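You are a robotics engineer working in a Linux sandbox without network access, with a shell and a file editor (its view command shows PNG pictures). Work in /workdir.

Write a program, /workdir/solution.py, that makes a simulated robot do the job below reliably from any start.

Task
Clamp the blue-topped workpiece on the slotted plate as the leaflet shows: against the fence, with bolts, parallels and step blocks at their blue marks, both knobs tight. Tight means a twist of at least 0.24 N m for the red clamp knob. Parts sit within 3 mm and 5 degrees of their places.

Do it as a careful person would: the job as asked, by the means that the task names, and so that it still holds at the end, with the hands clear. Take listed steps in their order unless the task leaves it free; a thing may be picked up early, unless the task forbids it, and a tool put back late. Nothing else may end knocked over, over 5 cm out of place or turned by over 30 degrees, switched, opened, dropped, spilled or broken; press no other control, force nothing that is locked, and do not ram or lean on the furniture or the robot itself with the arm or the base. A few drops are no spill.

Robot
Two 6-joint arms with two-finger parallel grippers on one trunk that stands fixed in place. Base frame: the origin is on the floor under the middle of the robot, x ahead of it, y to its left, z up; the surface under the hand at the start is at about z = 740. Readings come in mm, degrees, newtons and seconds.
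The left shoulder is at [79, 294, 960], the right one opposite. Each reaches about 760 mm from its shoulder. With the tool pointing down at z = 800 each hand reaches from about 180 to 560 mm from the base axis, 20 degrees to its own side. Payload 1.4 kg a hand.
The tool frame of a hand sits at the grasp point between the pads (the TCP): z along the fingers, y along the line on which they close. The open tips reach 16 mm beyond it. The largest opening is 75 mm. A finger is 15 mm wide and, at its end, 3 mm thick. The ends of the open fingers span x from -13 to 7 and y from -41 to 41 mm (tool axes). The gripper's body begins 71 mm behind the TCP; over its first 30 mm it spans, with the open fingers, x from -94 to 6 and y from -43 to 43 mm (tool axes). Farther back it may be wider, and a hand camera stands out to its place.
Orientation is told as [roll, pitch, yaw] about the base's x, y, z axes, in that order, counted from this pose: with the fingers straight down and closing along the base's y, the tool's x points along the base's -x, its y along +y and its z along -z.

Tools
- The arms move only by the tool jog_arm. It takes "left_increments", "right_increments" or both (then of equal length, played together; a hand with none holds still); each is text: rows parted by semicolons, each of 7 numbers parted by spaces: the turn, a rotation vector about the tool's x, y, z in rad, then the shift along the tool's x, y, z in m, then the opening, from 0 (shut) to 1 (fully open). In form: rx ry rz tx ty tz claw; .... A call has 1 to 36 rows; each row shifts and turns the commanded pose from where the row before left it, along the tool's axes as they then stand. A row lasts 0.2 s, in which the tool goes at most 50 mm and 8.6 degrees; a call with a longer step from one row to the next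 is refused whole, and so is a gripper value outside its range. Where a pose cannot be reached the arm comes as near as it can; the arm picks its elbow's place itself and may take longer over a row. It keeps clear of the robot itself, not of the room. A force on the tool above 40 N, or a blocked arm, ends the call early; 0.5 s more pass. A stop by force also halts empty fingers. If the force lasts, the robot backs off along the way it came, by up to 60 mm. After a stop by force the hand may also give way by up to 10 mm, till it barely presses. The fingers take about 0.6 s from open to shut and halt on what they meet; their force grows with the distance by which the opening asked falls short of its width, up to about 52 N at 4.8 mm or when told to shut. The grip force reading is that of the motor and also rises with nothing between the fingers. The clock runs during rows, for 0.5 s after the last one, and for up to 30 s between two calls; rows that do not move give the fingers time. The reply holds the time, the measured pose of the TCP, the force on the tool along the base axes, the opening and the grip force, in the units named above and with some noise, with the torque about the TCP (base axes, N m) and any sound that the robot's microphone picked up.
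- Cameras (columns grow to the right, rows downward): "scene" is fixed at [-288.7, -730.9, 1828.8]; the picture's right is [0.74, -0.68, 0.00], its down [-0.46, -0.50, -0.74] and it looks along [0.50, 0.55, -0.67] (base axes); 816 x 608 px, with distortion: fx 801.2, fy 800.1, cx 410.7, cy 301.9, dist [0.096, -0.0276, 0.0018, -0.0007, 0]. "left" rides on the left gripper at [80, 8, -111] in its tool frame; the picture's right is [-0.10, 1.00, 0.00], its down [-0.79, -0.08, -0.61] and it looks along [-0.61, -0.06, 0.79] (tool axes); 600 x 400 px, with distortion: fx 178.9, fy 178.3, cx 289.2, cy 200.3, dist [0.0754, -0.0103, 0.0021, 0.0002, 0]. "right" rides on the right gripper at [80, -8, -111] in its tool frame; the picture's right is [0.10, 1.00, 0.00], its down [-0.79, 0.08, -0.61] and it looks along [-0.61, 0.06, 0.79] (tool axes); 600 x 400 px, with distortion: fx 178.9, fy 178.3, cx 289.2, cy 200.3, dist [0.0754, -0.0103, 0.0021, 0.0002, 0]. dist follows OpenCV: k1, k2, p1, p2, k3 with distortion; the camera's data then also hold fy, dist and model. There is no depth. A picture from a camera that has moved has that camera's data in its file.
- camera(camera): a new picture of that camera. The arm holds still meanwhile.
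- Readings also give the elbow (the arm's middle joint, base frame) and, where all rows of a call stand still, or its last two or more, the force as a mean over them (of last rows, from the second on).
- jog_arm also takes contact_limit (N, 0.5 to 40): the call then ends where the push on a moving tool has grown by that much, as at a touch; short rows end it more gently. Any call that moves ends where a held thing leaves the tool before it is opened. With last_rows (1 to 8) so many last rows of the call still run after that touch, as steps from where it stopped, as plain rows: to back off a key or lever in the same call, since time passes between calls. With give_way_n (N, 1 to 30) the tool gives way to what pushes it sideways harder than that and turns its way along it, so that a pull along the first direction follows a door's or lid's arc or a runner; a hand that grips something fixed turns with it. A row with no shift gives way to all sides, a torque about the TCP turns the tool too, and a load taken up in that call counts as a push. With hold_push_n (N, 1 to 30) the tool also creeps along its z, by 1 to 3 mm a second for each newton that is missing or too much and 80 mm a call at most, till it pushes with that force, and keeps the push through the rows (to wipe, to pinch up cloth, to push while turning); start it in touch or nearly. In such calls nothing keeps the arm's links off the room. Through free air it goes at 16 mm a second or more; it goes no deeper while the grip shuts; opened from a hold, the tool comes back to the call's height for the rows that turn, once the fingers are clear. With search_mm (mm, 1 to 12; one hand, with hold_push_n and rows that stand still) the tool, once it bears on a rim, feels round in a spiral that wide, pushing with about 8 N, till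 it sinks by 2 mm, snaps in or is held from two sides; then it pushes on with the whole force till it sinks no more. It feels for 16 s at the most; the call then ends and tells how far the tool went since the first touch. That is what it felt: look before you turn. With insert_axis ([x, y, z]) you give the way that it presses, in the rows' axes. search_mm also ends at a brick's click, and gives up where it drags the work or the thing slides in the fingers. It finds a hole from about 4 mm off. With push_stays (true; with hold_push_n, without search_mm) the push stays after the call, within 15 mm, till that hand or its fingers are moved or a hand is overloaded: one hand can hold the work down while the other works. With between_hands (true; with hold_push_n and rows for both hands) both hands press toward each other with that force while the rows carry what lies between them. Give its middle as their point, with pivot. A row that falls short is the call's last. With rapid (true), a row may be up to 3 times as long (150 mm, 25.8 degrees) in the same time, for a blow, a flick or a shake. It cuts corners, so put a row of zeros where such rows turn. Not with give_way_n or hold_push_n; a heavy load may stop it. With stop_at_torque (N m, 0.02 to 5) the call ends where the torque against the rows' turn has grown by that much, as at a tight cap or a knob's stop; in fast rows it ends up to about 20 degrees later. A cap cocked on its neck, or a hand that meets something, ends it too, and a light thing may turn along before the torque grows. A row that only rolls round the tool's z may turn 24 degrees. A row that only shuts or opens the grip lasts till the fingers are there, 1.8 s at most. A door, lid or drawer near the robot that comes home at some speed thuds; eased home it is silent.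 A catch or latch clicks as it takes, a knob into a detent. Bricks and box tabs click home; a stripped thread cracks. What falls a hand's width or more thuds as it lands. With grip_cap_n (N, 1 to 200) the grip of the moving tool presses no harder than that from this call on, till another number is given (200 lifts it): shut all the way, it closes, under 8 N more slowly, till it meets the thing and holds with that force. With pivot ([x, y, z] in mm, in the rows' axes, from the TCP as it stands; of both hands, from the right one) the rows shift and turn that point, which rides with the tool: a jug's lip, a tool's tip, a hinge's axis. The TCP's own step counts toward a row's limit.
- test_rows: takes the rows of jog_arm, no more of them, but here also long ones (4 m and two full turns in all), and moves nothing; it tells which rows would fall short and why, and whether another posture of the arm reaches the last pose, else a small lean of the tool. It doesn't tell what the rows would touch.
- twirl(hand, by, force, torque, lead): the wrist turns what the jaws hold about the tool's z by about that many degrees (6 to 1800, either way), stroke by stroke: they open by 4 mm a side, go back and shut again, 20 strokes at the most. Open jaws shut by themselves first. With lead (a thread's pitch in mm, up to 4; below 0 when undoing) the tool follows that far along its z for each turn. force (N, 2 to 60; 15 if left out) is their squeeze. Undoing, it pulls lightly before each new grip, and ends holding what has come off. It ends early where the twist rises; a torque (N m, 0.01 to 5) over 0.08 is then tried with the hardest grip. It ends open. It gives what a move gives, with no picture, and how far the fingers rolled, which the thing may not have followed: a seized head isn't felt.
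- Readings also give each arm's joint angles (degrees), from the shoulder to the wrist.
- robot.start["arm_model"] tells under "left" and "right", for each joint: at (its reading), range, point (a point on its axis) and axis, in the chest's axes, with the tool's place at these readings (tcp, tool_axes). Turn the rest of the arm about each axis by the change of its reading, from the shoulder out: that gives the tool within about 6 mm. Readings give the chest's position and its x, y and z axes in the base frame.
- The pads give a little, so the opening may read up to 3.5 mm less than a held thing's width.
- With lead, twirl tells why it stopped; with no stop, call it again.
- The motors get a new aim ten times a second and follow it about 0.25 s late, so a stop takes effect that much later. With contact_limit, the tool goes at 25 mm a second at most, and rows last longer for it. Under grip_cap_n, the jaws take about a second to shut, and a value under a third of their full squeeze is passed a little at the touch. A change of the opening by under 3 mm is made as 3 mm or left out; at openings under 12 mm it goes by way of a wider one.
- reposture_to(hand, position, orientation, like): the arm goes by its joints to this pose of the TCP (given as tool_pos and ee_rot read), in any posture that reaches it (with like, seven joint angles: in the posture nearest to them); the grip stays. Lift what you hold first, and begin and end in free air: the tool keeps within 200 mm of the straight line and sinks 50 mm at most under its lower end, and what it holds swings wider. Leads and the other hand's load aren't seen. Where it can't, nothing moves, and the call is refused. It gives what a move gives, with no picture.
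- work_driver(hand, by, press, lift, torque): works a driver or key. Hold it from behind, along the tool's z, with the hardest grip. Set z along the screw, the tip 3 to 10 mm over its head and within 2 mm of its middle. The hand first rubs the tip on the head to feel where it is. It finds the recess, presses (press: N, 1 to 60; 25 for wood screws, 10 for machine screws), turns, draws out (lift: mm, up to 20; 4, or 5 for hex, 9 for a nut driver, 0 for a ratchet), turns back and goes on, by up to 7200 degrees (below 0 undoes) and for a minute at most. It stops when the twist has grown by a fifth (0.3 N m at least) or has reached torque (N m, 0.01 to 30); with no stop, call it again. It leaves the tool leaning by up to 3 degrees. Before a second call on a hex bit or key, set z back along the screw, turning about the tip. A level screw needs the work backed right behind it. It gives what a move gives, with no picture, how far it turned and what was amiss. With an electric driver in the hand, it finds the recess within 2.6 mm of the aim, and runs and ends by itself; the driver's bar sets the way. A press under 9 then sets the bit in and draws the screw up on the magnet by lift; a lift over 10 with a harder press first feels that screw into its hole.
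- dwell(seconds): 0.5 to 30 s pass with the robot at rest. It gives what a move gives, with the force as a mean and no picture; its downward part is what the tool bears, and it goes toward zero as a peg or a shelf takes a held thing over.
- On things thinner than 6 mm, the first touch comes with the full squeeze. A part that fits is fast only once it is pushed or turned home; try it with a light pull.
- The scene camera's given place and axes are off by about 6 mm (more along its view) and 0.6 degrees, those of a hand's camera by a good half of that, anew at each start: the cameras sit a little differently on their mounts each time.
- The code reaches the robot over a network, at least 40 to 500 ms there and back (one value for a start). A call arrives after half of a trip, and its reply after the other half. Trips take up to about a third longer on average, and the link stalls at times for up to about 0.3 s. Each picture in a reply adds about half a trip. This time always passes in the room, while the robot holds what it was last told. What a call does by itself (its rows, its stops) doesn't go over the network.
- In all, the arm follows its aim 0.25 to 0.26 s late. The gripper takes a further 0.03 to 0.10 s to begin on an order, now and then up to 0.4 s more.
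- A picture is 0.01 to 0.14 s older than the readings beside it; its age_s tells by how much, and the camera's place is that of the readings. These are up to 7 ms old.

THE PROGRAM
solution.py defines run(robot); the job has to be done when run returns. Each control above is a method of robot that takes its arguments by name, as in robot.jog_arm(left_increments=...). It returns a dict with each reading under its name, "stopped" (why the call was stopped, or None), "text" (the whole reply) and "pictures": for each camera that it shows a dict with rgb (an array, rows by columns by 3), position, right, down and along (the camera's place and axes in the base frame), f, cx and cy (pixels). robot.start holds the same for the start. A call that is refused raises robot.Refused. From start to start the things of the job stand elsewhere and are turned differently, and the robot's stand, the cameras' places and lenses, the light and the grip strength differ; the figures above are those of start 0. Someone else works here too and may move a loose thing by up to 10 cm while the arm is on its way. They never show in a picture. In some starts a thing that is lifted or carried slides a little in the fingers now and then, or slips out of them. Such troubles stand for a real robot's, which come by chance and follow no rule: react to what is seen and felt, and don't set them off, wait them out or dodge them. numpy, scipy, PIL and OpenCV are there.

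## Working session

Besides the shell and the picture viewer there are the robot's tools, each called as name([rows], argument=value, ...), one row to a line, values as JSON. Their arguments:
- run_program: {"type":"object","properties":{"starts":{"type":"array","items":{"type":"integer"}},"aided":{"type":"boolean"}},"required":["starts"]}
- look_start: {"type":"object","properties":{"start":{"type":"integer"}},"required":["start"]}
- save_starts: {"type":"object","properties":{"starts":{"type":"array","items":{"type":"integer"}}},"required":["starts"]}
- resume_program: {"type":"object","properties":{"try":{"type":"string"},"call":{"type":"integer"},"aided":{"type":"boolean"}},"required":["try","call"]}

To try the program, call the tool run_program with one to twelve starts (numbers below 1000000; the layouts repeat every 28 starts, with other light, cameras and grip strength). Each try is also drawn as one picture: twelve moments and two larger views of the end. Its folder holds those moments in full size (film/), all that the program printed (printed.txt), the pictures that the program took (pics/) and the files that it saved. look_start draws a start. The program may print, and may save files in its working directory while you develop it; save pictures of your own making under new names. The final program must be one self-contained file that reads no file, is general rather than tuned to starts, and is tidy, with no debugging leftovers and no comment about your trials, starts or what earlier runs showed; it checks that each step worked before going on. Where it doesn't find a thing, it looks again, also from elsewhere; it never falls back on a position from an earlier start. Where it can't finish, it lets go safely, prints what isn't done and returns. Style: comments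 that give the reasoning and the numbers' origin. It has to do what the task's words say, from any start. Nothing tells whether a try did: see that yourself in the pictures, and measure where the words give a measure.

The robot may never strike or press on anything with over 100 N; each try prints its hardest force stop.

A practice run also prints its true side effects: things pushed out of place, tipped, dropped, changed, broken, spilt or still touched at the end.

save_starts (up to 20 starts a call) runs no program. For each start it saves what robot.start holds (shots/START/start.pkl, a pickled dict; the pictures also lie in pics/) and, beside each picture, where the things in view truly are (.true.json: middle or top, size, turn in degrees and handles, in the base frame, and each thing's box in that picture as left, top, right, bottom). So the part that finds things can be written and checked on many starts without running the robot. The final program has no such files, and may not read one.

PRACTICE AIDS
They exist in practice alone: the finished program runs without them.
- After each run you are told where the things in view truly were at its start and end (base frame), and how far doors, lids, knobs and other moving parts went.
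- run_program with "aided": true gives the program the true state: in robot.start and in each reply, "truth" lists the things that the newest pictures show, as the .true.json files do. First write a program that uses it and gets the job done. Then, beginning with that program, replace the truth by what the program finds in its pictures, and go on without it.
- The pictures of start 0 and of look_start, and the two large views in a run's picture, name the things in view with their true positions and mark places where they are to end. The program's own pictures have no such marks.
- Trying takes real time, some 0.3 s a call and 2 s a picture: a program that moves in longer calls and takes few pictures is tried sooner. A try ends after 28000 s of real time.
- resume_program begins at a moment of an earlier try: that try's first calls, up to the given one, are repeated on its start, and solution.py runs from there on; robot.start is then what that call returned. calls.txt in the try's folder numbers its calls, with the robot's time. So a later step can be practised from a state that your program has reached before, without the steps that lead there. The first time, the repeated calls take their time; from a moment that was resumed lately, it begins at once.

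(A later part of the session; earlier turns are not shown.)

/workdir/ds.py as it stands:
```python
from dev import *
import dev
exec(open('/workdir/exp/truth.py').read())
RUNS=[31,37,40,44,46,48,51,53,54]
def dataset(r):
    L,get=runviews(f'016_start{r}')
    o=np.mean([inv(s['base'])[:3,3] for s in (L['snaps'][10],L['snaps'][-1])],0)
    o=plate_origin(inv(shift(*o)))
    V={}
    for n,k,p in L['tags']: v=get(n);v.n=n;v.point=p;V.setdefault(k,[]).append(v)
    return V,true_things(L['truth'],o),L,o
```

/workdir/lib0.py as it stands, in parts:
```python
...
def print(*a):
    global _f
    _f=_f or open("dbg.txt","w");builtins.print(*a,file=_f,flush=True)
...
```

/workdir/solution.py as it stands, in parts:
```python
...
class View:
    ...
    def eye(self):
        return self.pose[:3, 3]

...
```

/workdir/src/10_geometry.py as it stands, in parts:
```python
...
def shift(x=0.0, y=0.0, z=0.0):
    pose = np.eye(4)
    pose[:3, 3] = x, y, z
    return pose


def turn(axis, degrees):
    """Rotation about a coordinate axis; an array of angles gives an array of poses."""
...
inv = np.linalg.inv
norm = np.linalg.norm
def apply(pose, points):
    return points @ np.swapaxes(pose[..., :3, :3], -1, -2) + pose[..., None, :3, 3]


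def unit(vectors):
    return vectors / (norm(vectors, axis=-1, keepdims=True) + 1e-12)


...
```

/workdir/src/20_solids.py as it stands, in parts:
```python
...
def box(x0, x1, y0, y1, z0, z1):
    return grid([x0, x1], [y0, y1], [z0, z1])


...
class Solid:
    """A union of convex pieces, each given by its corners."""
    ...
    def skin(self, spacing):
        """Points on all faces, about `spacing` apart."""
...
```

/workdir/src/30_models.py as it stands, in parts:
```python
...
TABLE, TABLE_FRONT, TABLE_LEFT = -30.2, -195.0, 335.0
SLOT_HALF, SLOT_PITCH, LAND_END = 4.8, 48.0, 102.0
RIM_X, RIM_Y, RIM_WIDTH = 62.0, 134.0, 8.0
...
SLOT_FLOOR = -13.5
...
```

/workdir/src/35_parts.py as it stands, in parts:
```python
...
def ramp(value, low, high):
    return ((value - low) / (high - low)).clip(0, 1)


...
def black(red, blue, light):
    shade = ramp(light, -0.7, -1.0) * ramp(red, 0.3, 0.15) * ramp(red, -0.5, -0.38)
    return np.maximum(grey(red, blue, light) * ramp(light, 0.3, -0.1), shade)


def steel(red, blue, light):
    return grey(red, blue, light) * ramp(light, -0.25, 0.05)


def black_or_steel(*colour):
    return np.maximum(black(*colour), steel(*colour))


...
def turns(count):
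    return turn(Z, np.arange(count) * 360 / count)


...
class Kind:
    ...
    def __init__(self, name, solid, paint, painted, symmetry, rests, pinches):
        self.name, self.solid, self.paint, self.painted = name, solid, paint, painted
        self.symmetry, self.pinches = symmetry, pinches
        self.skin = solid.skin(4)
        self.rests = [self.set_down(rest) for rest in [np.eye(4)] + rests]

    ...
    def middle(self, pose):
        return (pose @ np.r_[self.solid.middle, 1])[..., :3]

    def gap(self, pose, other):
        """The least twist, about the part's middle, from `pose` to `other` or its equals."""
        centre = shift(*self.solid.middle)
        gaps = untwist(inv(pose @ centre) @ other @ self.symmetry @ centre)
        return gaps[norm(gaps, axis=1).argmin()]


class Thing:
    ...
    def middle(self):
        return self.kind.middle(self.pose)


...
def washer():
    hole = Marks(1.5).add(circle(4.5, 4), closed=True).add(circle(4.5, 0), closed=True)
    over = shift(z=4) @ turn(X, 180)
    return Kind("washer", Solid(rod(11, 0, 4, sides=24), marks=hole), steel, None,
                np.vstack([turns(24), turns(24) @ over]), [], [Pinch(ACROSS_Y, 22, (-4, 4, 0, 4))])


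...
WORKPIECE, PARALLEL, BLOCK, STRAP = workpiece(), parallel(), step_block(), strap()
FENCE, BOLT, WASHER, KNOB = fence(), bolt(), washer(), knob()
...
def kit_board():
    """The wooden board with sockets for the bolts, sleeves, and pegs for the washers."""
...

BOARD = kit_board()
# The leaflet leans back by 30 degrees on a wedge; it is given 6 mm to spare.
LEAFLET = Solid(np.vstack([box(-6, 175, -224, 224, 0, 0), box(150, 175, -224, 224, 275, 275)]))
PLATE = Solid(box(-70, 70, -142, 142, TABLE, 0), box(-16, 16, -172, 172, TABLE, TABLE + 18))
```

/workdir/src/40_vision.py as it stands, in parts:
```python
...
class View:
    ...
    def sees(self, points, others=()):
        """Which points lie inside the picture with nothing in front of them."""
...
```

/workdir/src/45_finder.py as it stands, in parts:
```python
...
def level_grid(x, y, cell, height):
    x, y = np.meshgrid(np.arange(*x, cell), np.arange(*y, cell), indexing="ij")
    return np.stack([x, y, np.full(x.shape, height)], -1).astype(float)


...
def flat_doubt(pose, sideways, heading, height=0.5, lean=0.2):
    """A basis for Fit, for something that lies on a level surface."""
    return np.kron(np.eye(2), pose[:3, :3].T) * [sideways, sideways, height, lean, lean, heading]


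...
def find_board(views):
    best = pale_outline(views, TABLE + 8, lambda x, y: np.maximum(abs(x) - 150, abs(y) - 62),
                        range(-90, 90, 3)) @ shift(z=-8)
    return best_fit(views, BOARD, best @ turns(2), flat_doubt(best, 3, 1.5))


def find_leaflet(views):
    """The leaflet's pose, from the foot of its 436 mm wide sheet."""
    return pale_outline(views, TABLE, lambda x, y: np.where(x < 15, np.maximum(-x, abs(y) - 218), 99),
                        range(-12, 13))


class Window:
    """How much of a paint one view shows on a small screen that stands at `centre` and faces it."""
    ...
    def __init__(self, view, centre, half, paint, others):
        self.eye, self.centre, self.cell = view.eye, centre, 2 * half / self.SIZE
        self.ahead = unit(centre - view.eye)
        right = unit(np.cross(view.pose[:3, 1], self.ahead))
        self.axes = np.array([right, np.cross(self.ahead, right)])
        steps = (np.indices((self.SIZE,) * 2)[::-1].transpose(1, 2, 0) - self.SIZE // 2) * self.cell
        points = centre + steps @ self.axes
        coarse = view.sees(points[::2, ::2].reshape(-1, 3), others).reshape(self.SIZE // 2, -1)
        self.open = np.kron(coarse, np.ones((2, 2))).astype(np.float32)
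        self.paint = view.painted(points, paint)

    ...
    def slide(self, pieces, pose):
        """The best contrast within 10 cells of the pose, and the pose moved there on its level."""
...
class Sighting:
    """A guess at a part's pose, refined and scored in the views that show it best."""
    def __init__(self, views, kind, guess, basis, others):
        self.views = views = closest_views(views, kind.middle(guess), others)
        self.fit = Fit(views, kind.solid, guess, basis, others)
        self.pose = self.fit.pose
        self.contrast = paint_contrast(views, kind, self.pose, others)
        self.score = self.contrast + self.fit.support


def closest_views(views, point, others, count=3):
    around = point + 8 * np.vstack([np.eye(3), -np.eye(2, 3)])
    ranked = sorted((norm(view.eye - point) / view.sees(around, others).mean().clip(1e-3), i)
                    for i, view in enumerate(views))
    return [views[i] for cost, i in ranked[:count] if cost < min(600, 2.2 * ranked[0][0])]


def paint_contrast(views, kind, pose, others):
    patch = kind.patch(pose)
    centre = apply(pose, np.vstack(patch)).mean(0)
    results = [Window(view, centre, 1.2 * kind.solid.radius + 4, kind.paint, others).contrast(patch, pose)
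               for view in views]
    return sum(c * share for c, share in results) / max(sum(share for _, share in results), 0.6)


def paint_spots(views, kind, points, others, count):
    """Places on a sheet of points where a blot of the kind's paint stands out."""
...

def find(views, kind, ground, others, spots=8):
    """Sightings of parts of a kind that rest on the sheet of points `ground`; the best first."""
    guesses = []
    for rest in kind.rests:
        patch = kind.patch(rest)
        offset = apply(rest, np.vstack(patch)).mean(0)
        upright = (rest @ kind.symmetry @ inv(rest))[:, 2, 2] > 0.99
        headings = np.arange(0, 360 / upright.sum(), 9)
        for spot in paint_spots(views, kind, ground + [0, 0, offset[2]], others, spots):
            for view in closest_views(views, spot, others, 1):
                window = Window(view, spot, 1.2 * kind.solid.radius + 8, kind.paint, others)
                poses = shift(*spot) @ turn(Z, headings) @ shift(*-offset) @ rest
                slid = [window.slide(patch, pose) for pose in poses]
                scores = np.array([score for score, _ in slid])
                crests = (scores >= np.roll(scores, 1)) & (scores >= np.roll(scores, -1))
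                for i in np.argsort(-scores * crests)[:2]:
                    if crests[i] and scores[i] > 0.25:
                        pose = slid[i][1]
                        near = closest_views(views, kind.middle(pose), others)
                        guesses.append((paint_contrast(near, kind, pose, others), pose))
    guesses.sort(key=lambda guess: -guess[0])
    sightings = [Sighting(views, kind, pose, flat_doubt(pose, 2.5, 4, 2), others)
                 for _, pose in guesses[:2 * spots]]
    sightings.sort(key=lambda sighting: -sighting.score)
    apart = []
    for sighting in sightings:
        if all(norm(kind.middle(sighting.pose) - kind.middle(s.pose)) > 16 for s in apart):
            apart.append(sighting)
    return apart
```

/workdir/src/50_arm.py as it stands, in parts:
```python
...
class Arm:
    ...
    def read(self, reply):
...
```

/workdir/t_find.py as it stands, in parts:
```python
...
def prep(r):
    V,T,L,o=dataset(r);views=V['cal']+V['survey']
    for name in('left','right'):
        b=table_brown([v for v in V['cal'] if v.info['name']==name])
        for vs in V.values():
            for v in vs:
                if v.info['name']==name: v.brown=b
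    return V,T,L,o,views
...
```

```bash
cd /workdir && python - <<'E'
s=open('/workdir/src/35_parts.py').read()
a=s.index('PLATE = Solid(')
s=s[:a]+'''PLATE = slotted_plate()
'''
s=s.replace('''BOARD = kit_board()''','''def slotted_plate():
    half = [box(-70, 70, RIM_Y, 142, SLOT_FLOOR, 0), box(RIM_X, 70, -RIM_Y, RIM_Y, SLOT_FLOOR, 0),
            box(SLOT_HALF, RIM_X, -LAND_END, LAND_END, SLOT_FLOOR, 0),
            box(-17, 17, 142, 172, TABLE, -10)]  # the last is the tab that holds it to the table
    return Solid(box(-70, 70, -142, 142, TABLE, SLOT_FLOOR),
                 *[piece for original in half for piece in apply(turns(2), original)])


BOARD = kit_board()
BOARD_PLACES = {BOLT: [shift(110, y, 8) @ turn(Z, 90) for y in (34, -34)],
                WASHER: [shift(-40, y, 17) for y in (34, -34)]}''')
s=s.replace('''def black_or_steel(''','''def bright_steel(red, blue, light):
    return steel(red, blue, light) * ramp(blue - red, 0.24, 0.36)


def black_or_steel(''').replace("marks=hole), steel,","marks=hole), bright_steel,")
s=s.replace("return np.maximum(black(*colour), steel(*colour))","return np.maximum(black(*colour), bright_steel(*colour))")
s=s.replace('''        self.skin = solid.skin(4)
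''','''        self.round = len(symmetry) >= 8  # its turn about its own axis does not matter
        self.skin = solid.skin(4)
''')
s=s.replace('''        return gaps[norm(gaps, axis=1).argmin()]
''','''        return gaps[norm(gaps, axis=1).argmin()] * [1, 1, 1, 1, 1, not self.round]
''')
open('/workdir/src/35_parts.py','w').write(s)

s=open('/workdir/src/45_finder.py').read()
s=s.replace('''        coarse = view.sees(points[::2, ::2].reshape(-1, 3), others).reshape(self.SIZE // 2, -1)
''','''        # Only what is well in front of the screen can hide the part.
        nearer = points[::2, ::2].reshape(-1, 3)
        nearer = nearer + 0.4 * half * unit(view.eye - nearer)
        coarse = view.sees(nearer, others).reshape(self.SIZE // 2, -1)
''')
a=s.index('def find(')
s=s[:a]+'''def pose_guesses(views, kind, ground, others, spots):
    """Poses on the sheet of points `ground` whose silhouettes fit the kind's paint; best first."""
    guesses = []
    for rest in kind.rests:
        patch = kind.patch(rest)
        offset = apply(rest, np.vstack(patch)).mean(0)
        alike = (rest @ kind.symmetry @ inv(rest))[:, 2, 2] > 0.99
        headings = np.arange(0, 360 / alike.sum(), 9)
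        for spot in paint_spots(views, kind, ground + [0, 0, offset[2]], others, spots):
            for view in closest_views(views, spot, others, 1):
                window = Window(view, spot, 1.2 * kind.solid.radius + 8, kind.paint, others)
                poses = shift(*spot) @ turn(Z, headings) @ shift(*-offset) @ rest
                scores, poses = map(np.array, zip(*[window.slide(patch, pose) for pose in poses]))
                scores *= (scores >= np.roll(scores, 1)) & (scores >= np.roll(scores, -1))
                for i in np.argsort(-scores)[:min(2, (scores > 0.25).sum())]:
                    near = closest_views(views, kind.middle(poses[i]), others)
                    guesses.append((paint_contrast(near, kind, poses[i], others), poses[i]))
    return [pose for _, pose in sorted(guesses, key=lambda guess: -guess[0])]


def find(views, kind, ground, others, spots, expected=()):
    """Sightings of parts of a kind, each at a place of its own; the best first."""
    guesses = [*expected, *pose_guesses(views, kind, ground, others, spots)[:4 + 2 * spots]]
    sightings = [Sighting(views, kind, pose, flat_doubt(pose, 2.5, 4, 2), others) for pose in guesses]
    apart = []
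    for sighting in sorted(sightings, key=lambda sighting: -sighting.score):
        if all(norm(sighting.middle - other.middle) > 16 for other in apart):
            apart.append(sighting)
    return apart
'''
s=s.replace('''        self.pose = self.fit.pose
''','''        self.kind, self.pose, self.middle = kind, self.fit.pose, kind.middle(self.fit.pose)
''')
open('/workdir/src/45_finder.py','w').write(s)
E
cat > t_close.py <<'E'
from t_find import *
KINDS=(WORKPIECE,PARALLEL,BLOCK,STRAP,FENCE,BOLT,WASHER,KNOB)
R={}
for r in eval(sys.argv[1]):
    V,T,L,o,views=prep(r)
    B=find_board(V['survey']);F=find_leaflet(V['survey'])
    fixed=[(PLATE,np.eye(4)),(LEAFLET,F),(BOARD,B.pose)]
    def ground(c,h):
        g=level_grid((c[0]-h,c[0]+h),(c[1]-h,c[1]+h),2.5,TABLE);loc=apply(inv(B.pose),g);g[...,2]+=8*((abs(loc[...,0])<150)&(abs(loc[...,1])<62));return g
    for kind in KINDS:
        for v in V[kind.name]:
            t=min((t for t in T if t.kind is kind),key=lambda t:norm(t.middle-v.point))
            others=fixed+[(u.kind.solid,u.pose) for u in T if u is not t]
            exp=[B.pose@p for p in BOARD_PLACES.get(kind,[])];exp=[p for p in exp if norm(kind.middle(p)-t.middle)<30]
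            t0=time.time();S=find([v],kind,ground(t.middle,50),others,2,exp)
            s=S[0] if S else None
            if s: e=kind.gap(t.pose,s.pose);R.setdefault(kind.name,[]).append('%d:%.2f+%.2f[%.0f %.0f%s%s]'%(r,s.contrast,s.fit.support,norm(e[:3]),norm(e[3:]),' T%d'%t.tilt if t.tilt else '','' if v.info['locked'] else ' u'))
            else: R.setdefault(kind.name,[]).append('%d:none'%r)
for k,v in R.items(): print(k,' '.join(v))
E
export OMP_NUM_THREADS=1 OPENBLAS_NUM_THREADS=1; time (python t_close.py 'RUNS[:4]' > tmp/o1 2>&1 & python t_close.py 'RUNS[4:]' > tmp/o2 2>&1; wait); sort tmp/o1 tmp/o2
```

```text
                     ~~~~^^^^^^^^^^^^^^^^^^^^^^^^^^^^^^^^^^^^^^^^^^^
                     ~~~~^^^^^^^^^^^^^^^^^^^^^^^^^^^^^^^^^^^^^^^^^^^
    t0=time.time();S=find([v],kind,ground(t.middle,50),others,2,exp)
    t0=time.time();S=find([v],kind,ground(t.middle,50),others,2,exp)
  File "/workdir/t_close.py", line 15, in <module>
  File "/workdir/t_close.py", line 15, in <module>
  File "src", line 609, in __init__
  File "src", line 609, in __init__
  File "src", line 682, in __init__
  File "src", line 682, in __init__
  File "src", line 857, in __init__
  File "src", line 857, in __init__
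  File "src", line 910, in find
  File "src", line 910, in find
Traceback (most recent call last):
Traceback (most recent call last):
ValueError: not enough values to unpack (expected 3, got 0)
ValueError: not enough values to unpack (expected 3, got 0)
real	0m17.489s
user	0m27.707s
sys	0m0.542s
```

```bash
cd /workdir && ls && wc -l src/* && cat src/10_geometry* src/20_solids*
```

```text
build.py
cal1.py
cal2.py
cal3.py
dbg.txt
dev.py
ds.py
exp
fing1.py
geo.py
kin.py
lib0.py
mont.py
pics
plot.py
rect.py
runs
shots
solution.py
src
start0
t_close.py
t_find.py
t_fing.py
t_fing2.py
tab.py
tmp
vis0.py
  107 src/10_geometry.py
  121 src/20_solids.py
   87 src/30_models.py
  228 src/35_parts.py
  166 src/40_vision.py
  206 src/45_finder.py
  260 src/50_arm.py
   59 src/60_bench.py
  162 src/70_eyes.py
 1396 total
import cv2
import numpy as np
from scipy.spatial import ConvexHull
from scipy.spatial.transform import Rotation

# ---------------------------------------------------------------- rigid motions
# A pose is a 4 x 4 matrix; lengths are in mm and angles in degrees throughout.

X, Y, Z = 0, 1, 2


def shift(x=0.0, y=0.0, z=0.0):
    pose = np.eye(4)
    pose[:3, 3] = x, y, z
    return pose


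def turn(axis, degrees):
    """Rotation about a coordinate axis; an array of angles gives an array of poses."""
    a = np.radians(degrees)
    pose = np.zeros(np.shape(a) + (4, 4)) + np.eye(4)
    i, j = (axis + 1) % 3, (axis + 2) % 3
    pose[..., i, i] = pose[..., j, j] = np.cos(a)
    pose[..., j, i], pose[..., i, j] = np.sin(a), -np.sin(a)
    return pose


def twist(step):
    """The pose of a shift (first three numbers) and a rotation vector (last three)."""
    pose = shift(*step[:3])
    pose[:3, :3] = cv2.Rodrigues(np.radians(np.array(step[3:], float)))[0]
    return pose


def untwist(pose):
    angles = Rotation.from_matrix(pose[..., :3, :3]).as_rotvec(degrees=True)
    return np.concatenate([pose[..., :3, 3], angles], -1)


inv = np.linalg.inv
norm = np.linalg.norm


def apply(pose, points):
    return points @ np.swapaxes(pose[..., :3, :3], -1, -2) + pose[..., None, :3, 3]


def unit(vectors):
    return vectors / (norm(vectors, axis=-1, keepdims=True) + 1e-12)


def grid(*axes):
    """All combinations of the given values, one to a row."""
    return np.stack(np.meshgrid(*axes, indexing="ij"), -1).reshape(-1, len(axes)).astype(float)


# ---------------------------------------------------------------- arm kinematics
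# Link lengths and joint ranges are those of robot.start["arm_model"]. `side` is +1 for the
# left arm and -1 for its mirror image, the right one. The third of the seven joints in the
# readings is a dummy and is left out.

SHOULDER = np.array([60.0, 300.0, 960.0])
UPPER_ARM, FOREARM, ELBOW_OFFSET, SHOULDER_OFFSET = 264.0, 245.0, 60.0, 20.0
WRIST, HAND, TCP_OFFSET = 73.9, 166.4, 44.0
JOINT_MIN = np.array([-148.0, -88.0, 15.0, -88.0, 2.0, -118.0])
JOINT_MAX = np.array([173.0, 118.0, 175.0, 88.0, 178.0, 118.0])
FINGERS_DOWN = turn(Y, 180)


def forward(q, side):
    """The tool's pose in the base frame for the joint angles q[..., 6]."""
    return (shift(*SHOULDER * [1, side, 1]) @ turn(Z, -side * q[..., 0]) @ shift(SHOULDER_OFFSET)
            @ turn(Y, q[..., 1]) @ shift(z=UPPER_ARM)
            @ turn(Y, q[..., 2]) @ shift(-ELBOW_OFFSET, 0, FOREARM)
            @ turn(Y, q[..., 3]) @ shift(z=WRIST)
            @ turn(X, -side * (q[..., 4] - 90)) @ turn(Z, -side * q[..., 5])
            @ shift(TCP_OFFSET, 0, HAND))


def backward(pose, side):
    """Joint angles (elbow up) for tool poses; NaN where the arm is too short."""
    wrist = (pose @ [-TCP_OFFSET, 0, -HAND, 1])[..., :3] - SHOULDER * [1, side, 1]
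    azimuth = np.degrees(np.arctan2(wrist[..., 1], wrist[..., 0]))
    m = turn(Z, -azimuth) @ pose
    pitch = np.arctan2(m[..., 0, 2], m[..., 2, 2]) % (2 * np.pi)
    out = np.hypot(wrist[..., 0], wrist[..., 1]) - SHOULDER_OFFSET - WRIST * np.sin(pitch)
    up = wrist[..., 2] - WRIST * np.cos(pitch)
    lower = np.hypot(FOREARM, ELBOW_OFFSET)
    cos = (out ** 2 + up ** 2 - UPPER_ARM ** 2 - lower ** 2) / (2 * UPPER_ARM * lower)
    bend = np.arccos(np.where(abs(cos) <= 1, cos, np.nan))
    lift = np.arctan2(out, up) - np.arctan2(lower * np.sin(bend), UPPER_ARM + lower * cos)
    elbow = bend + np.arctan2(ELBOW_OFFSET, FOREARM)
    rest = np.degrees([lift, elbow, pitch - lift - elbow,
                       np.pi / 2 + side * np.arcsin(m[..., 1, 2].clip(-1, 1)),
                       -side * np.arctan2(m[..., 1, 0], m[..., 1, 1])])
    return np.stack([-side * azimuth, *rest], -1)


def joint_room(q):
    """Degrees to the nearest joint limit; negative where the pose is out of reach."""
    return np.nan_to_num(np.minimum(q - JOINT_MIN, JOINT_MAX - q).min(-1), nan=-99.0)


def jacobian(function, x, step=1e-3):
    """Derivative of a pose by the numbers x, as twists in the pose's own axes."""
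    home = inv(function(x))
    return untwist(np.array([home @ function(x + e) for e in np.eye(len(x)) * step])).T / step


# ---------------------------------------------------------------- shapes

def box(x0, x1, y0, y1, z0, z1):
    return grid([x0, x1], [y0, y1], [z0, z1])


def circle(radius, z, x=0.0, y=0.0, sides=20):
    """Corners of a level polygon, counter-clockwise."""
    a = np.arange(sides) * 2 * np.pi / sides
    return np.c_[x + radius * np.cos(a), y + radius * np.sin(a), np.full(sides, z)]


def rod(radius, z0, z1, x=0.0, y=0.0, sides=20):
    return np.vstack([circle(radius, z, x, y, sides) for z in (z0, z1)])


def along(a, b, spacing):
    """Evenly spread points between a and b, without the ends."""
    count = max(1, round(norm(b - a) / spacing))
    return a + (b - a) * (np.arange(count)[:, None] + 0.5) / count


class Marks:
    """Points along lines that show in a picture, with each line's direction.

    `tint` is the colour by which the left side of a line outshines its right side (zero: any
    difference will do); where `stroke` is set, it is that of a drawn line over its ground.
    """

    def __init__(self, spacing=3.0):
        self.spacing = spacing
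        self.rows = np.zeros((0, 10))

    def add(self, corners, tint=(0, 0, 0), stroke=False, closed=False):
        corners = np.array(corners, float)
        corners = np.pad(corners, ((0, 0), (0, 3 - corners.shape[1])))
        ends = np.roll(corners, -1, 0) if closed else corners[1:]
        for a, b in zip(corners, ends):
            rows = [[*point, *unit(b - a), *tint, stroke] for point in along(a, b, self.spacing)]
            self.rows = np.vstack([self.rows, rows])
        return self

    def edges(self, eye):
        return self.rows, np.ones(len(self.rows), bool)


class Solid:
    """A union of convex pieces, each given by its corners."""

    def __init__(self, *pieces, marks=None):
        self.pieces = pieces
        self.corners = np.vstack(pieces)
        self.middle = (self.corners.min(0) + self.corners.max(0)) / 2
        self.radius = norm(self.corners - self.middle, axis=1).max()
        self.marks = (marks or Marks()).rows
        hulls = [ConvexHull(piece) for piece in pieces]
        faces = [np.unique(hull.equations.round(5), axis=0) for hull in hulls]
        most = max(len(f) for f in faces)
        self.planes = np.array([np.resize(f, (most, 4)) for f in faces])
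        self.creases = self.exposed_creases(hulls)

    def exposed_creases(self, hulls):
        """Rows of point, direction and both face normals, for creases on the union's outside."""
        rows = []
        for hull in hulls:
            for i, neighbours in enumerate(hull.neighbors):
                for j in neighbours[neighbours > i]:
                    n1, n2 = hull.equations[[i, j], :3]
                    if n1 @ n2 < 0.999:
                        a, b = hull.points[np.intersect1d(*hull.simplices[[i, j]])]
                        rows += [[*p, *unit(b - a), *n1, *n2] for p in along(a, b, 2.0)]
        rows = np.array(rows)
        points, n1, n2 = rows[:, :3], rows[:, 6:9], rows[:, 9:]
        exposed = [self.distance(points + 0.3 * unit(a - b) + 0.1 * a) > 0.02
                   for a, b in ((n1, n2), (n2, n1))]
        return rows[exposed[0] & exposed[1]]

    def plane_distances(self, points):
        return np.tensordot(points, self.planes[..., :3], (-1, -1)) + self.planes[..., 3]

    def distance(self, points):
        """Roughly how far points lie outside (negative: inside)."""
        return self.plane_distances(points).max(-1).min(-1)

    def hides(self, points, eye):
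        """Which points have this solid between themselves and the eye."""
        near, far = self.plane_distances(points), self.plane_distances(eye)
        with np.errstate(divide="ignore", invalid="ignore"):
            cross = near / (near - far)
        enter = np.where(near > 0, np.where(far < near, cross, 2), 0).max(-1)
        leave = np.where((near <= 0) & (far > 0), cross, 1).min(-1)
        return (enter < leave).any(-1)

    def edges(self, eye):
        """The edge points that face the eye (rows as in Marks), and which of them are sure to
        show: the outline and the marks."""
        points, n1, n2 = self.creases[:, :3], self.creases[:, 6:9], self.creases[:, 9:]
        front1, front2 = (((eye - points) * n).sum(1) > 0 for n in (n1, n2))
        outline = front1 != front2
        keep = outline | (front1 & ((n1 * n2).sum(1) < 0.75))
        rows = np.vstack([np.pad(self.creases[keep, :6], ((0, 0), (0, 4))), self.marks])
        outline = np.r_[outline[keep], np.ones(len(self.marks), bool)]
        lifted = np.vstack([points[keep] + 0.15 * unit(n1 + n2)[keep],
                            self.marks[:, :3] + 0.3 * unit(eye - self.marks[:, :3])])
        seen = ~self.hides(lifted, eye)
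        return rows[seen], outline[seen]

    def skin(self, spacing):
        """Points on all faces, about `spacing` apart."""
        points = []
        for piece in self.pieces:
            for a, b, c in piece[ConvexHull(piece).simplices]:
                count = int(max(norm(b - a), norm(c - a), norm(c - b)) / spacing) + 2
                w = grid(*[np.linspace(0, 1, count)] * 2)
                w = w[w.sum(1) < 1.001]
                points.append(a + w @ [b - a, c - a])
        points = np.vstack(points)
        points = points[np.argsort(-norm(points - self.middle, axis=1))]
        return points[np.unique((points / spacing).round(), axis=0, return_index=True)[1]]
```

```bash
cd /workdir && cat src/30_models* src/35_parts*
```

```text
# ---------------------------------------------------------------- the hand
# Tool frame. The finger's outline was triangulated from the hand camera at several openings;
# the body's box is the one in the robot's description, with 4 mm to spare.

MAX_OPENING = 75.0
FINGER_FRONT, FINGER_TIP, FINGER_END = 6.4, 16.0, -7.0
CAMERA_MOUNT = {1: twist([80.3, 7.9, -110.85, -28.46, -31.33, 91.74]),
                -1: twist([80.3, -7.9, -110.85, -30.54, -27.70, 81.10])}


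def finger_solid(margin):
    """The finger on the +y side, with its pad in the plane y = 0."""
    sections = [box(back - margin, FINGER_FRONT + margin, -margin, thickness + margin, z, z)
                for z, back, thickness in ((FINGER_TIP + margin, FINGER_END, 2.6), (8, -11, 3.9),
                                           (-12, -29.5, 7.5), (-72, -88, 32))]
    return Solid(*[np.vstack(pair) for pair in zip(sections, sections[1:])])


def finger_marks(opening):
    """The fingers' outline as the hand's camera sees it."""
    front = FINGER_FRONT
    lines = ([(front, 3.13, 12), (front, 7.47, -12.2), (front, 16.64, -34), (front, 24.05, -52)],
             [(-10.9, 0, 8), (-17.1, 0, 1), (-34, 1.2, -17)],
             [(front, 0.2, 14.6), (front, 2.1, 14.6)])
    marks = Marks(1.2)
    for line in lines:
        for side in (1, -1):
            marks.add((np.array(line) + [0, opening / 2, 0]) * [1, side, 1])
    return marks


FINGER_SHADOW = finger_solid(1.2)
MIRROR = np.diag([1.0, -1, 1, 1])
BODY = Solid(box(-98, 10, -52, 52, -105, -58), rod(38, -250, -105, x=-TCP_OFFSET, sides=12))


# Points that stand for the hand in collision checks. The camera is a 26 mm cube on a stalk.
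FINGER_SKIN = np.vstack([(skin := finger_solid(0).skin(2.5))[skin[:, 2] > -8],
                         (skin := finger_solid(0).skin(4.5))[skin[:, 2] <= -8]])
BODY_SKIN = np.vstack([
    Solid(box(-94, 8, -48, 48, -100, -60)).skin(14),
    Solid(box(66, 102, -18, 26, -134, -94)).skin(12),
    along(np.array([70, 4, -108]), np.array([-10, 0, -140]), 10),
    circle(75, -190, x=-TCP_OFFSET, sides=12)])


def hand_blockers(tool, opening):
    return [(FINGER_SHADOW, tool @ shift(y=opening / 2)), (BODY, tool),
            (FINGER_SHADOW, tool @ MIRROR @ shift(y=opening / 2))]


# ---------------------------------------------------------------- the plate
# The plate's frame is the world frame: origin in the middle of its top, x away from the robot,
# y to the left along the slots. All sizes were measured in close pictures.

TABLE, TABLE_FRONT, TABLE_LEFT = -30.2, -195.0, 335.0
SLOT_HALF, SLOT_PITCH, LAND_END = 4.8, 48.0, 102.0
RIM_X, RIM_Y, RIM_WIDTH = 62.0, 134.0, 8.0
BOLT_Y, FENCE_X, PIN_Y, PARALLEL_Y = 43.0, 32.0, 18.0, 20.0
SLOT_FLOOR = -13.5


def plate_marks():
    metal, rim, blue_line, blue_fill = (0, 1, 0), (0, 0, 1), (-0.5, -0.5, 1), (-0.5, -0.5, 1)
    s, p, e, x, y, w = SLOT_HALF, SLOT_PITCH, LAND_END, RIM_X, RIM_Y, RIM_WIDTH
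    marks = Marks()
    for near, far in ((s, p - s), (s - p, -s)):
        marks.add([(near, -e), (far, -e), (far, e), (near, e)], metal, closed=True)
    half = [(p + s, e), (p + s, -e), (x, -e), (x, -y), (-x, -y), (-x, -e)]
    marks.add(half + [(-a, -b) for a, b in half], metal, closed=True)
    marks.add(np.array([(-1, -1), (1, -1), (1, 1), (-1, 1)]) * (x + w, y + w), rim, closed=True)
    for end in (1, -1):
        marks.add(circle(4.1, 0, FENCE_X, end * PIN_Y, 12)[::-1], metal, closed=True)
        marks.add([(-7.5, end * BOLT_Y), (-17, end * BOLT_Y + 4), (-17, end * BOLT_Y - 4)],
                  blue_fill, closed=True)
        a, b = end * (PARALLEL_Y - 6.5), end * (PARALLEL_Y + 6.5)
        strokes = [[(s + 1, a), (24, a), (24, b), (s + 1, b)]]
        strokes += [[(-s - 1, k), (s + 1 - p, k)] for k in (a, b)]
        strokes += [np.array([(s + 1, 53.6), (14, 53.6), (14, e - 2)]) * (k, end) for k in (1, -1)]
        for stroke in strokes:
            marks.add(stroke, blue_line, stroke=True)
    return marks


PLATE_MARKS = plate_marks()


# ---------------------------------------------------------------- colours
# Pictures are compared with the table's brown: `red` and `blue` are the logarithms of these
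# channels over the green one, `light` is that of green, and all three are zero on the table.
# Each paint tells from 0 to 1 how well a colour fits; the ramps lie between the measured
# colours of table and parts.

def log_colour(rgb):
    r, g, b = np.moveaxis(np.log(rgb + 4), -1, 0)
    return np.stack([r - g, b - g, g], -1)


def ramp(value, low, high):
    return ((value - low) / (high - low)).clip(0, 1)


def grey(red, blue, light):
    return ramp(blue - red, 0.12, 0.3) * ramp(blue, 0.7, 0.45) * ramp(red, -0.5, -0.38)


def black(red, blue, light):
    shade = ramp(light, -0.7, -1.0) * ramp(red, 0.3, 0.15) * ramp(red, -0.5, -0.38)
    return np.maximum(grey(red, blue, light) * ramp(light, 0.3, -0.1), shade)


def steel(red, blue, light):
    return grey(red, blue, light) * ramp(light, -0.25, 0.05)


def bright_steel(red, blue, light):
    return steel(red, blue, light) * ramp(blue - red, 0.24, 0.36)


def black_or_steel(*colour):
    return np.maximum(black(*colour), bright_steel(*colour))


def blue_or_steel(red, blue, light):
    return np.maximum(ramp(blue, 0.35, 0.6), 0.7 * steel(red, blue, light))


def knob_red(red, blue, light):
    return ramp(red, 0.2, 0.45)


def fence_green(red, blue, light):
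    return ramp(red, -0.3, -0.42) * ramp(blue, 0.4, 0.25)


def not_table(red, blue, light):
    return ramp(np.hypot(red, blue) + ramp(abs(light), 0.8, 1.2), 0.14, 0.24)


# ---------------------------------------------------------------- the parts
# A part's frame has its origin in the middle of its foot and z up, as it is built in.
# All sizes were measured in close pictures.

def turns(count):
    return turn(Z, np.arange(count) * 360 / count)


class Pinch:
    """Two opposite faces: `frame` lies midway with y across them, `faces` are (x0, x1, z0, z1)."""

    def __init__(self, frame, width, *faces):
        self.frame, self.width, self.faces = frame, width, np.array(faces, float)


class Kind:
    """What all parts of one sort share.

    `symmetry` lists the poses that leave it the same and `rests` its other stable attitudes.
    `painted` are the pieces that show in its `paint`; bare steel mirrors the table in its
    sides, so where none are given only the face that lies uppermost counts.
    """

    def __init__(self, name, solid, paint, painted, symmetry, rests, pinches):
        self.name, self.solid, self.paint, self.painted = name, solid, paint, painted
        self.symmetry, self.pinches = symmetry, pinches
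        self.round = len(symmetry) >= 8  # its turn about its own axis does not matter
        self.skin = solid.skin(4)
        self.rests = [self.set_down(rest) for rest in [np.eye(4)] + rests]

    def set_down(self, attitude):
        """The attitude with its lowest point at z = 0 and its middle over the origin."""
        x, y, _ = apply(attitude, self.solid.middle[None])[0]
        return shift(-x, -y, -apply(attitude, self.solid.corners)[:, 2].min()) @ attitude

    def patch(self, pose):
        if self.painted:
            return self.painted
        height = apply(pose, self.solid.corners)[:, 2]
        return [self.solid.corners[height > np.median(height)]]

    def middle(self, pose):
        return (pose @ np.r_[self.solid.middle, 1])[..., :3]

    def gap(self, pose, other):
        """The least twist, about the part's middle, from `pose` to `other` or its equals."""
        centre = shift(*self.solid.middle)
        gaps = untwist(inv(pose @ centre) @ other @ self.symmetry @ centre)
        return gaps[norm(gaps, axis=1).argmin()] * [1, 1, 1, 1, 1, not self.round]


class Thing:
    def __init__(self, kind, pose):
        self.kind, self.pose = kind, pose
        self.placed = False

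    @property
    def middle(self):
        return self.kind.middle(self.pose)


ACROSS_X, ACROSS_Y, ACROSS_Z = turn(Z, 90), np.eye(4), turn(X, 90)
WHITE = np.array([0.33, 0.33, 0.33])


def workpiece():
    marks = Marks().add(circle(1, 20, sides=4) @ [[29.2, 24.2, 0], [-29.2, 24.2, 0], [0, 0, 1]],
                        (-0.5, -0.5, 1), closed=True)
    for line in ([(-27, 0, 20), (27, 0, 20)], [(0, -22, 20), (0, 22, 20)]):
        marks.add(line, (0.5, 0.5, 0), stroke=True)
    return Kind("workpiece", Solid(box(-30, 30, -25, 25, 0, 20), marks=marks), blue_or_steel, None,
                turns(2), [turn(X, 90), turn(Y, 90), turn(X, 180)],
                [Pinch(ACROSS_Y, 50, (-30, 30, 0, 20)), Pinch(ACROSS_X, 60, (-25, 25, 0, 20)),
                 Pinch(shift(z=10) @ ACROSS_Z, 20, (-30, 30, -25, 25))])


def parallel():
    over = shift(z=16) @ turn(X, 180)
    return Kind("parallel", Solid(box(-5, 5, -35, 35, 0, 16)), steel, None,
                np.vstack([turns(2), turns(2) @ over]), [turn(Y, 90), turn(X, 90)],
                [Pinch(ACROSS_X, 10, (-35, 35, 0, 16)),
                 Pinch(shift(z=8) @ ACROSS_Z, 16, (-5, 5, -35, 35))])


def step_block():
    steps = [(9 * i - 22.5, 22.5, 9 * i, 9 * i + 9) for i in range(5)]
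    slabs = [box(x0, x1, -12.5, 12.5, z0, z1) for x0, x1, z0, z1 in steps]
    lengthwise = [Pinch(shift((x0 + x1) / 2) @ ACROSS_X, x1 - x0, (-12.5, 12.5, z0, z1))
                  for x0, x1, z0, z1 in steps[2:]]
    # Lying on its back, the block has the same shape as standing.
    on_back = shift(z=22.5) @ twist(np.r_[0, 0, 0, unit(np.array([1, 0, -1])) * 180]) @ shift(z=-22.5)
    return Kind("step block", Solid(*slabs), black, slabs, np.array([np.eye(4), on_back]),
                [turn(X, 90), turn(Y, -135)], [Pinch(ACROSS_Y, 25, *steps), *lengthwise])


def strap():
    nose = np.vstack([box(-35, -21, -12, 12, 0, 5), box(-27, -21, -12, 12, 10, 10)])
    pieces = [nose, box(5, 35, -12, 12, 0, 10), box(-21, 5, 4.75, 12, 0, 10),
              box(-21, 5, -12, -4.75, 0, 10)]
    return Kind("strap", Solid(*pieces), black, pieces, turns(1),
                [turn(X, 180), turn(X, 90), turn(X, -90), turn(Y, 90)],
                [Pinch(ACROSS_Y, 24, (-30, 35, 0, 10)),
                 Pinch(shift(z=5) @ ACROSS_Z, 10, (5, 35, -12, 12))])


def fence():
    body = box(-28, 28, -7, 7, 10, 38)
    pins = [np.vstack([circle(2.6, 0, x, sides=12), rod(3.9, 1.5, 10, x, sides=12)])
            for x in (-PIN_Y, PIN_Y)]
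    return Kind("fence", Solid(body, *pins), fence_green, [body], turns(2),
                [turn(X, 90), turn(Y, 90), turn(X, 180)],
                [Pinch(ACROSS_Y, 14, (-28, 28, 10, 38)), Pinch(ACROSS_X, 56, (-7, 7, 10, 38))])


def bolt():
    head = box(-11, 11, -8.5, 8.5, 0, 5.5)
    shank = np.vstack([rod(4, 5.5, 77, sides=12), circle(3, 78, sides=12)])
    thread = Marks(1.5).add(circle(4.1, 48, sides=12), WHITE, closed=True)
    return Kind("bolt", Solid(head, shank, marks=thread), black_or_steel, [head, shank], turns(2),
                [turn(X, 93.6), turn(Y, 95.6)],
                [Pinch(frame, 8, (-3, 3, 12, 72)) for frame in turns(24)[:12]])


def washer():
    hole = Marks(1.5).add(circle(4.5, 4), closed=True).add(circle(4.5, 0), closed=True)
    over = shift(z=4) @ turn(X, 180)
    return Kind("washer", Solid(rod(11, 0, 4, sides=24), marks=hole), bright_steel, None,
                np.vstack([turns(24), turns(24) @ over]), [], [Pinch(ACROSS_Y, 22, (-4, 4, 0, 4))])


def knob():
    half = np.array([(16, 0.6), (15.1, 2.2), (12.9, 5.35)])
    outline = np.vstack([half * signs for signs in grid([1, -1], [1, -1])])
    pair = np.vstack([np.c_[outline * scale, np.full(len(outline), z)]
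                      for scale, z in ((1, 8), (1, 18.5), (0.91, 20))])
    lobes = list(apply(turns(8)[:4], pair))
    marks = Marks(1.5).add(circle(7, 20), (0, 0.5, 0.5), closed=True)
    marks.add(circle(4, 20), -WHITE, closed=True).add(circle(4, 0), WHITE, closed=True)
    flat = turn(Z, 22.5)
    return Kind("knob", Solid(*lobes, rod(9, 0, 8), marks=marks), knob_red, lobes, turns(8),
                [turn(X, 180), turn(X, 90) @ flat, turn(X, 54) @ flat],
                [Pinch(flat, 29.8, (-6, 6, 8, 18.5))])


WORKPIECE, PARALLEL, BLOCK, STRAP = workpiece(), parallel(), step_block(), strap()
FENCE, BOLT, WASHER, KNOB = fence(), bolt(), washer(), knob()


# ---------------------------------------------------------------- fixtures

def kit_board():
    """The wooden board with sockets for the bolts, sleeves, and pegs for the washers."""
    pieces = [box(-150, 150, -62, 62, 0, 8)]
    for side in (1, -1):
        for wall in (box(-13.3, -9.3, -16, 16, 8, 20), box(-9.3, 9.3, -16, -12, 8, 20)):
            pieces += list(apply(shift(110, 34 * side) @ turns(2), wall))
        pieces += [rod(8.5, 8, 20, 35, 18 * side, 8), rod(7, 8, 17, -40, 34 * side, 8)]
    return Solid(*pieces)


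def slotted_plate():
    half = [box(-70, 70, RIM_Y, 142, SLOT_FLOOR, 0), box(RIM_X, 70, -RIM_Y, RIM_Y, SLOT_FLOOR, 0),
            box(SLOT_HALF, RIM_X, -LAND_END, LAND_END, SLOT_FLOOR, 0),
            box(-17, 17, 142, 172, TABLE, -10)]  # the last is the tab that holds it to the table
    return Solid(box(-70, 70, -142, 142, TABLE, SLOT_FLOOR),
                 *[piece for original in half for piece in apply(turns(2), original)])


BOARD = kit_board()
BOARD_PLACES = {BOLT: [shift(110, y, 8) @ turn(Z, 90) for y in (34, -34)],
                WASHER: [shift(-40, y, 17) for y in (34, -34)]}
# The leaflet leans back by 30 degrees on a wedge; it is given 6 mm to spare.
LEAFLET = Solid(np.vstack([box(-6, 175, -224, 224, 0, 0), box(150, 175, -224, 224, 275, 275)]))
PLATE = slotted_plate()
```

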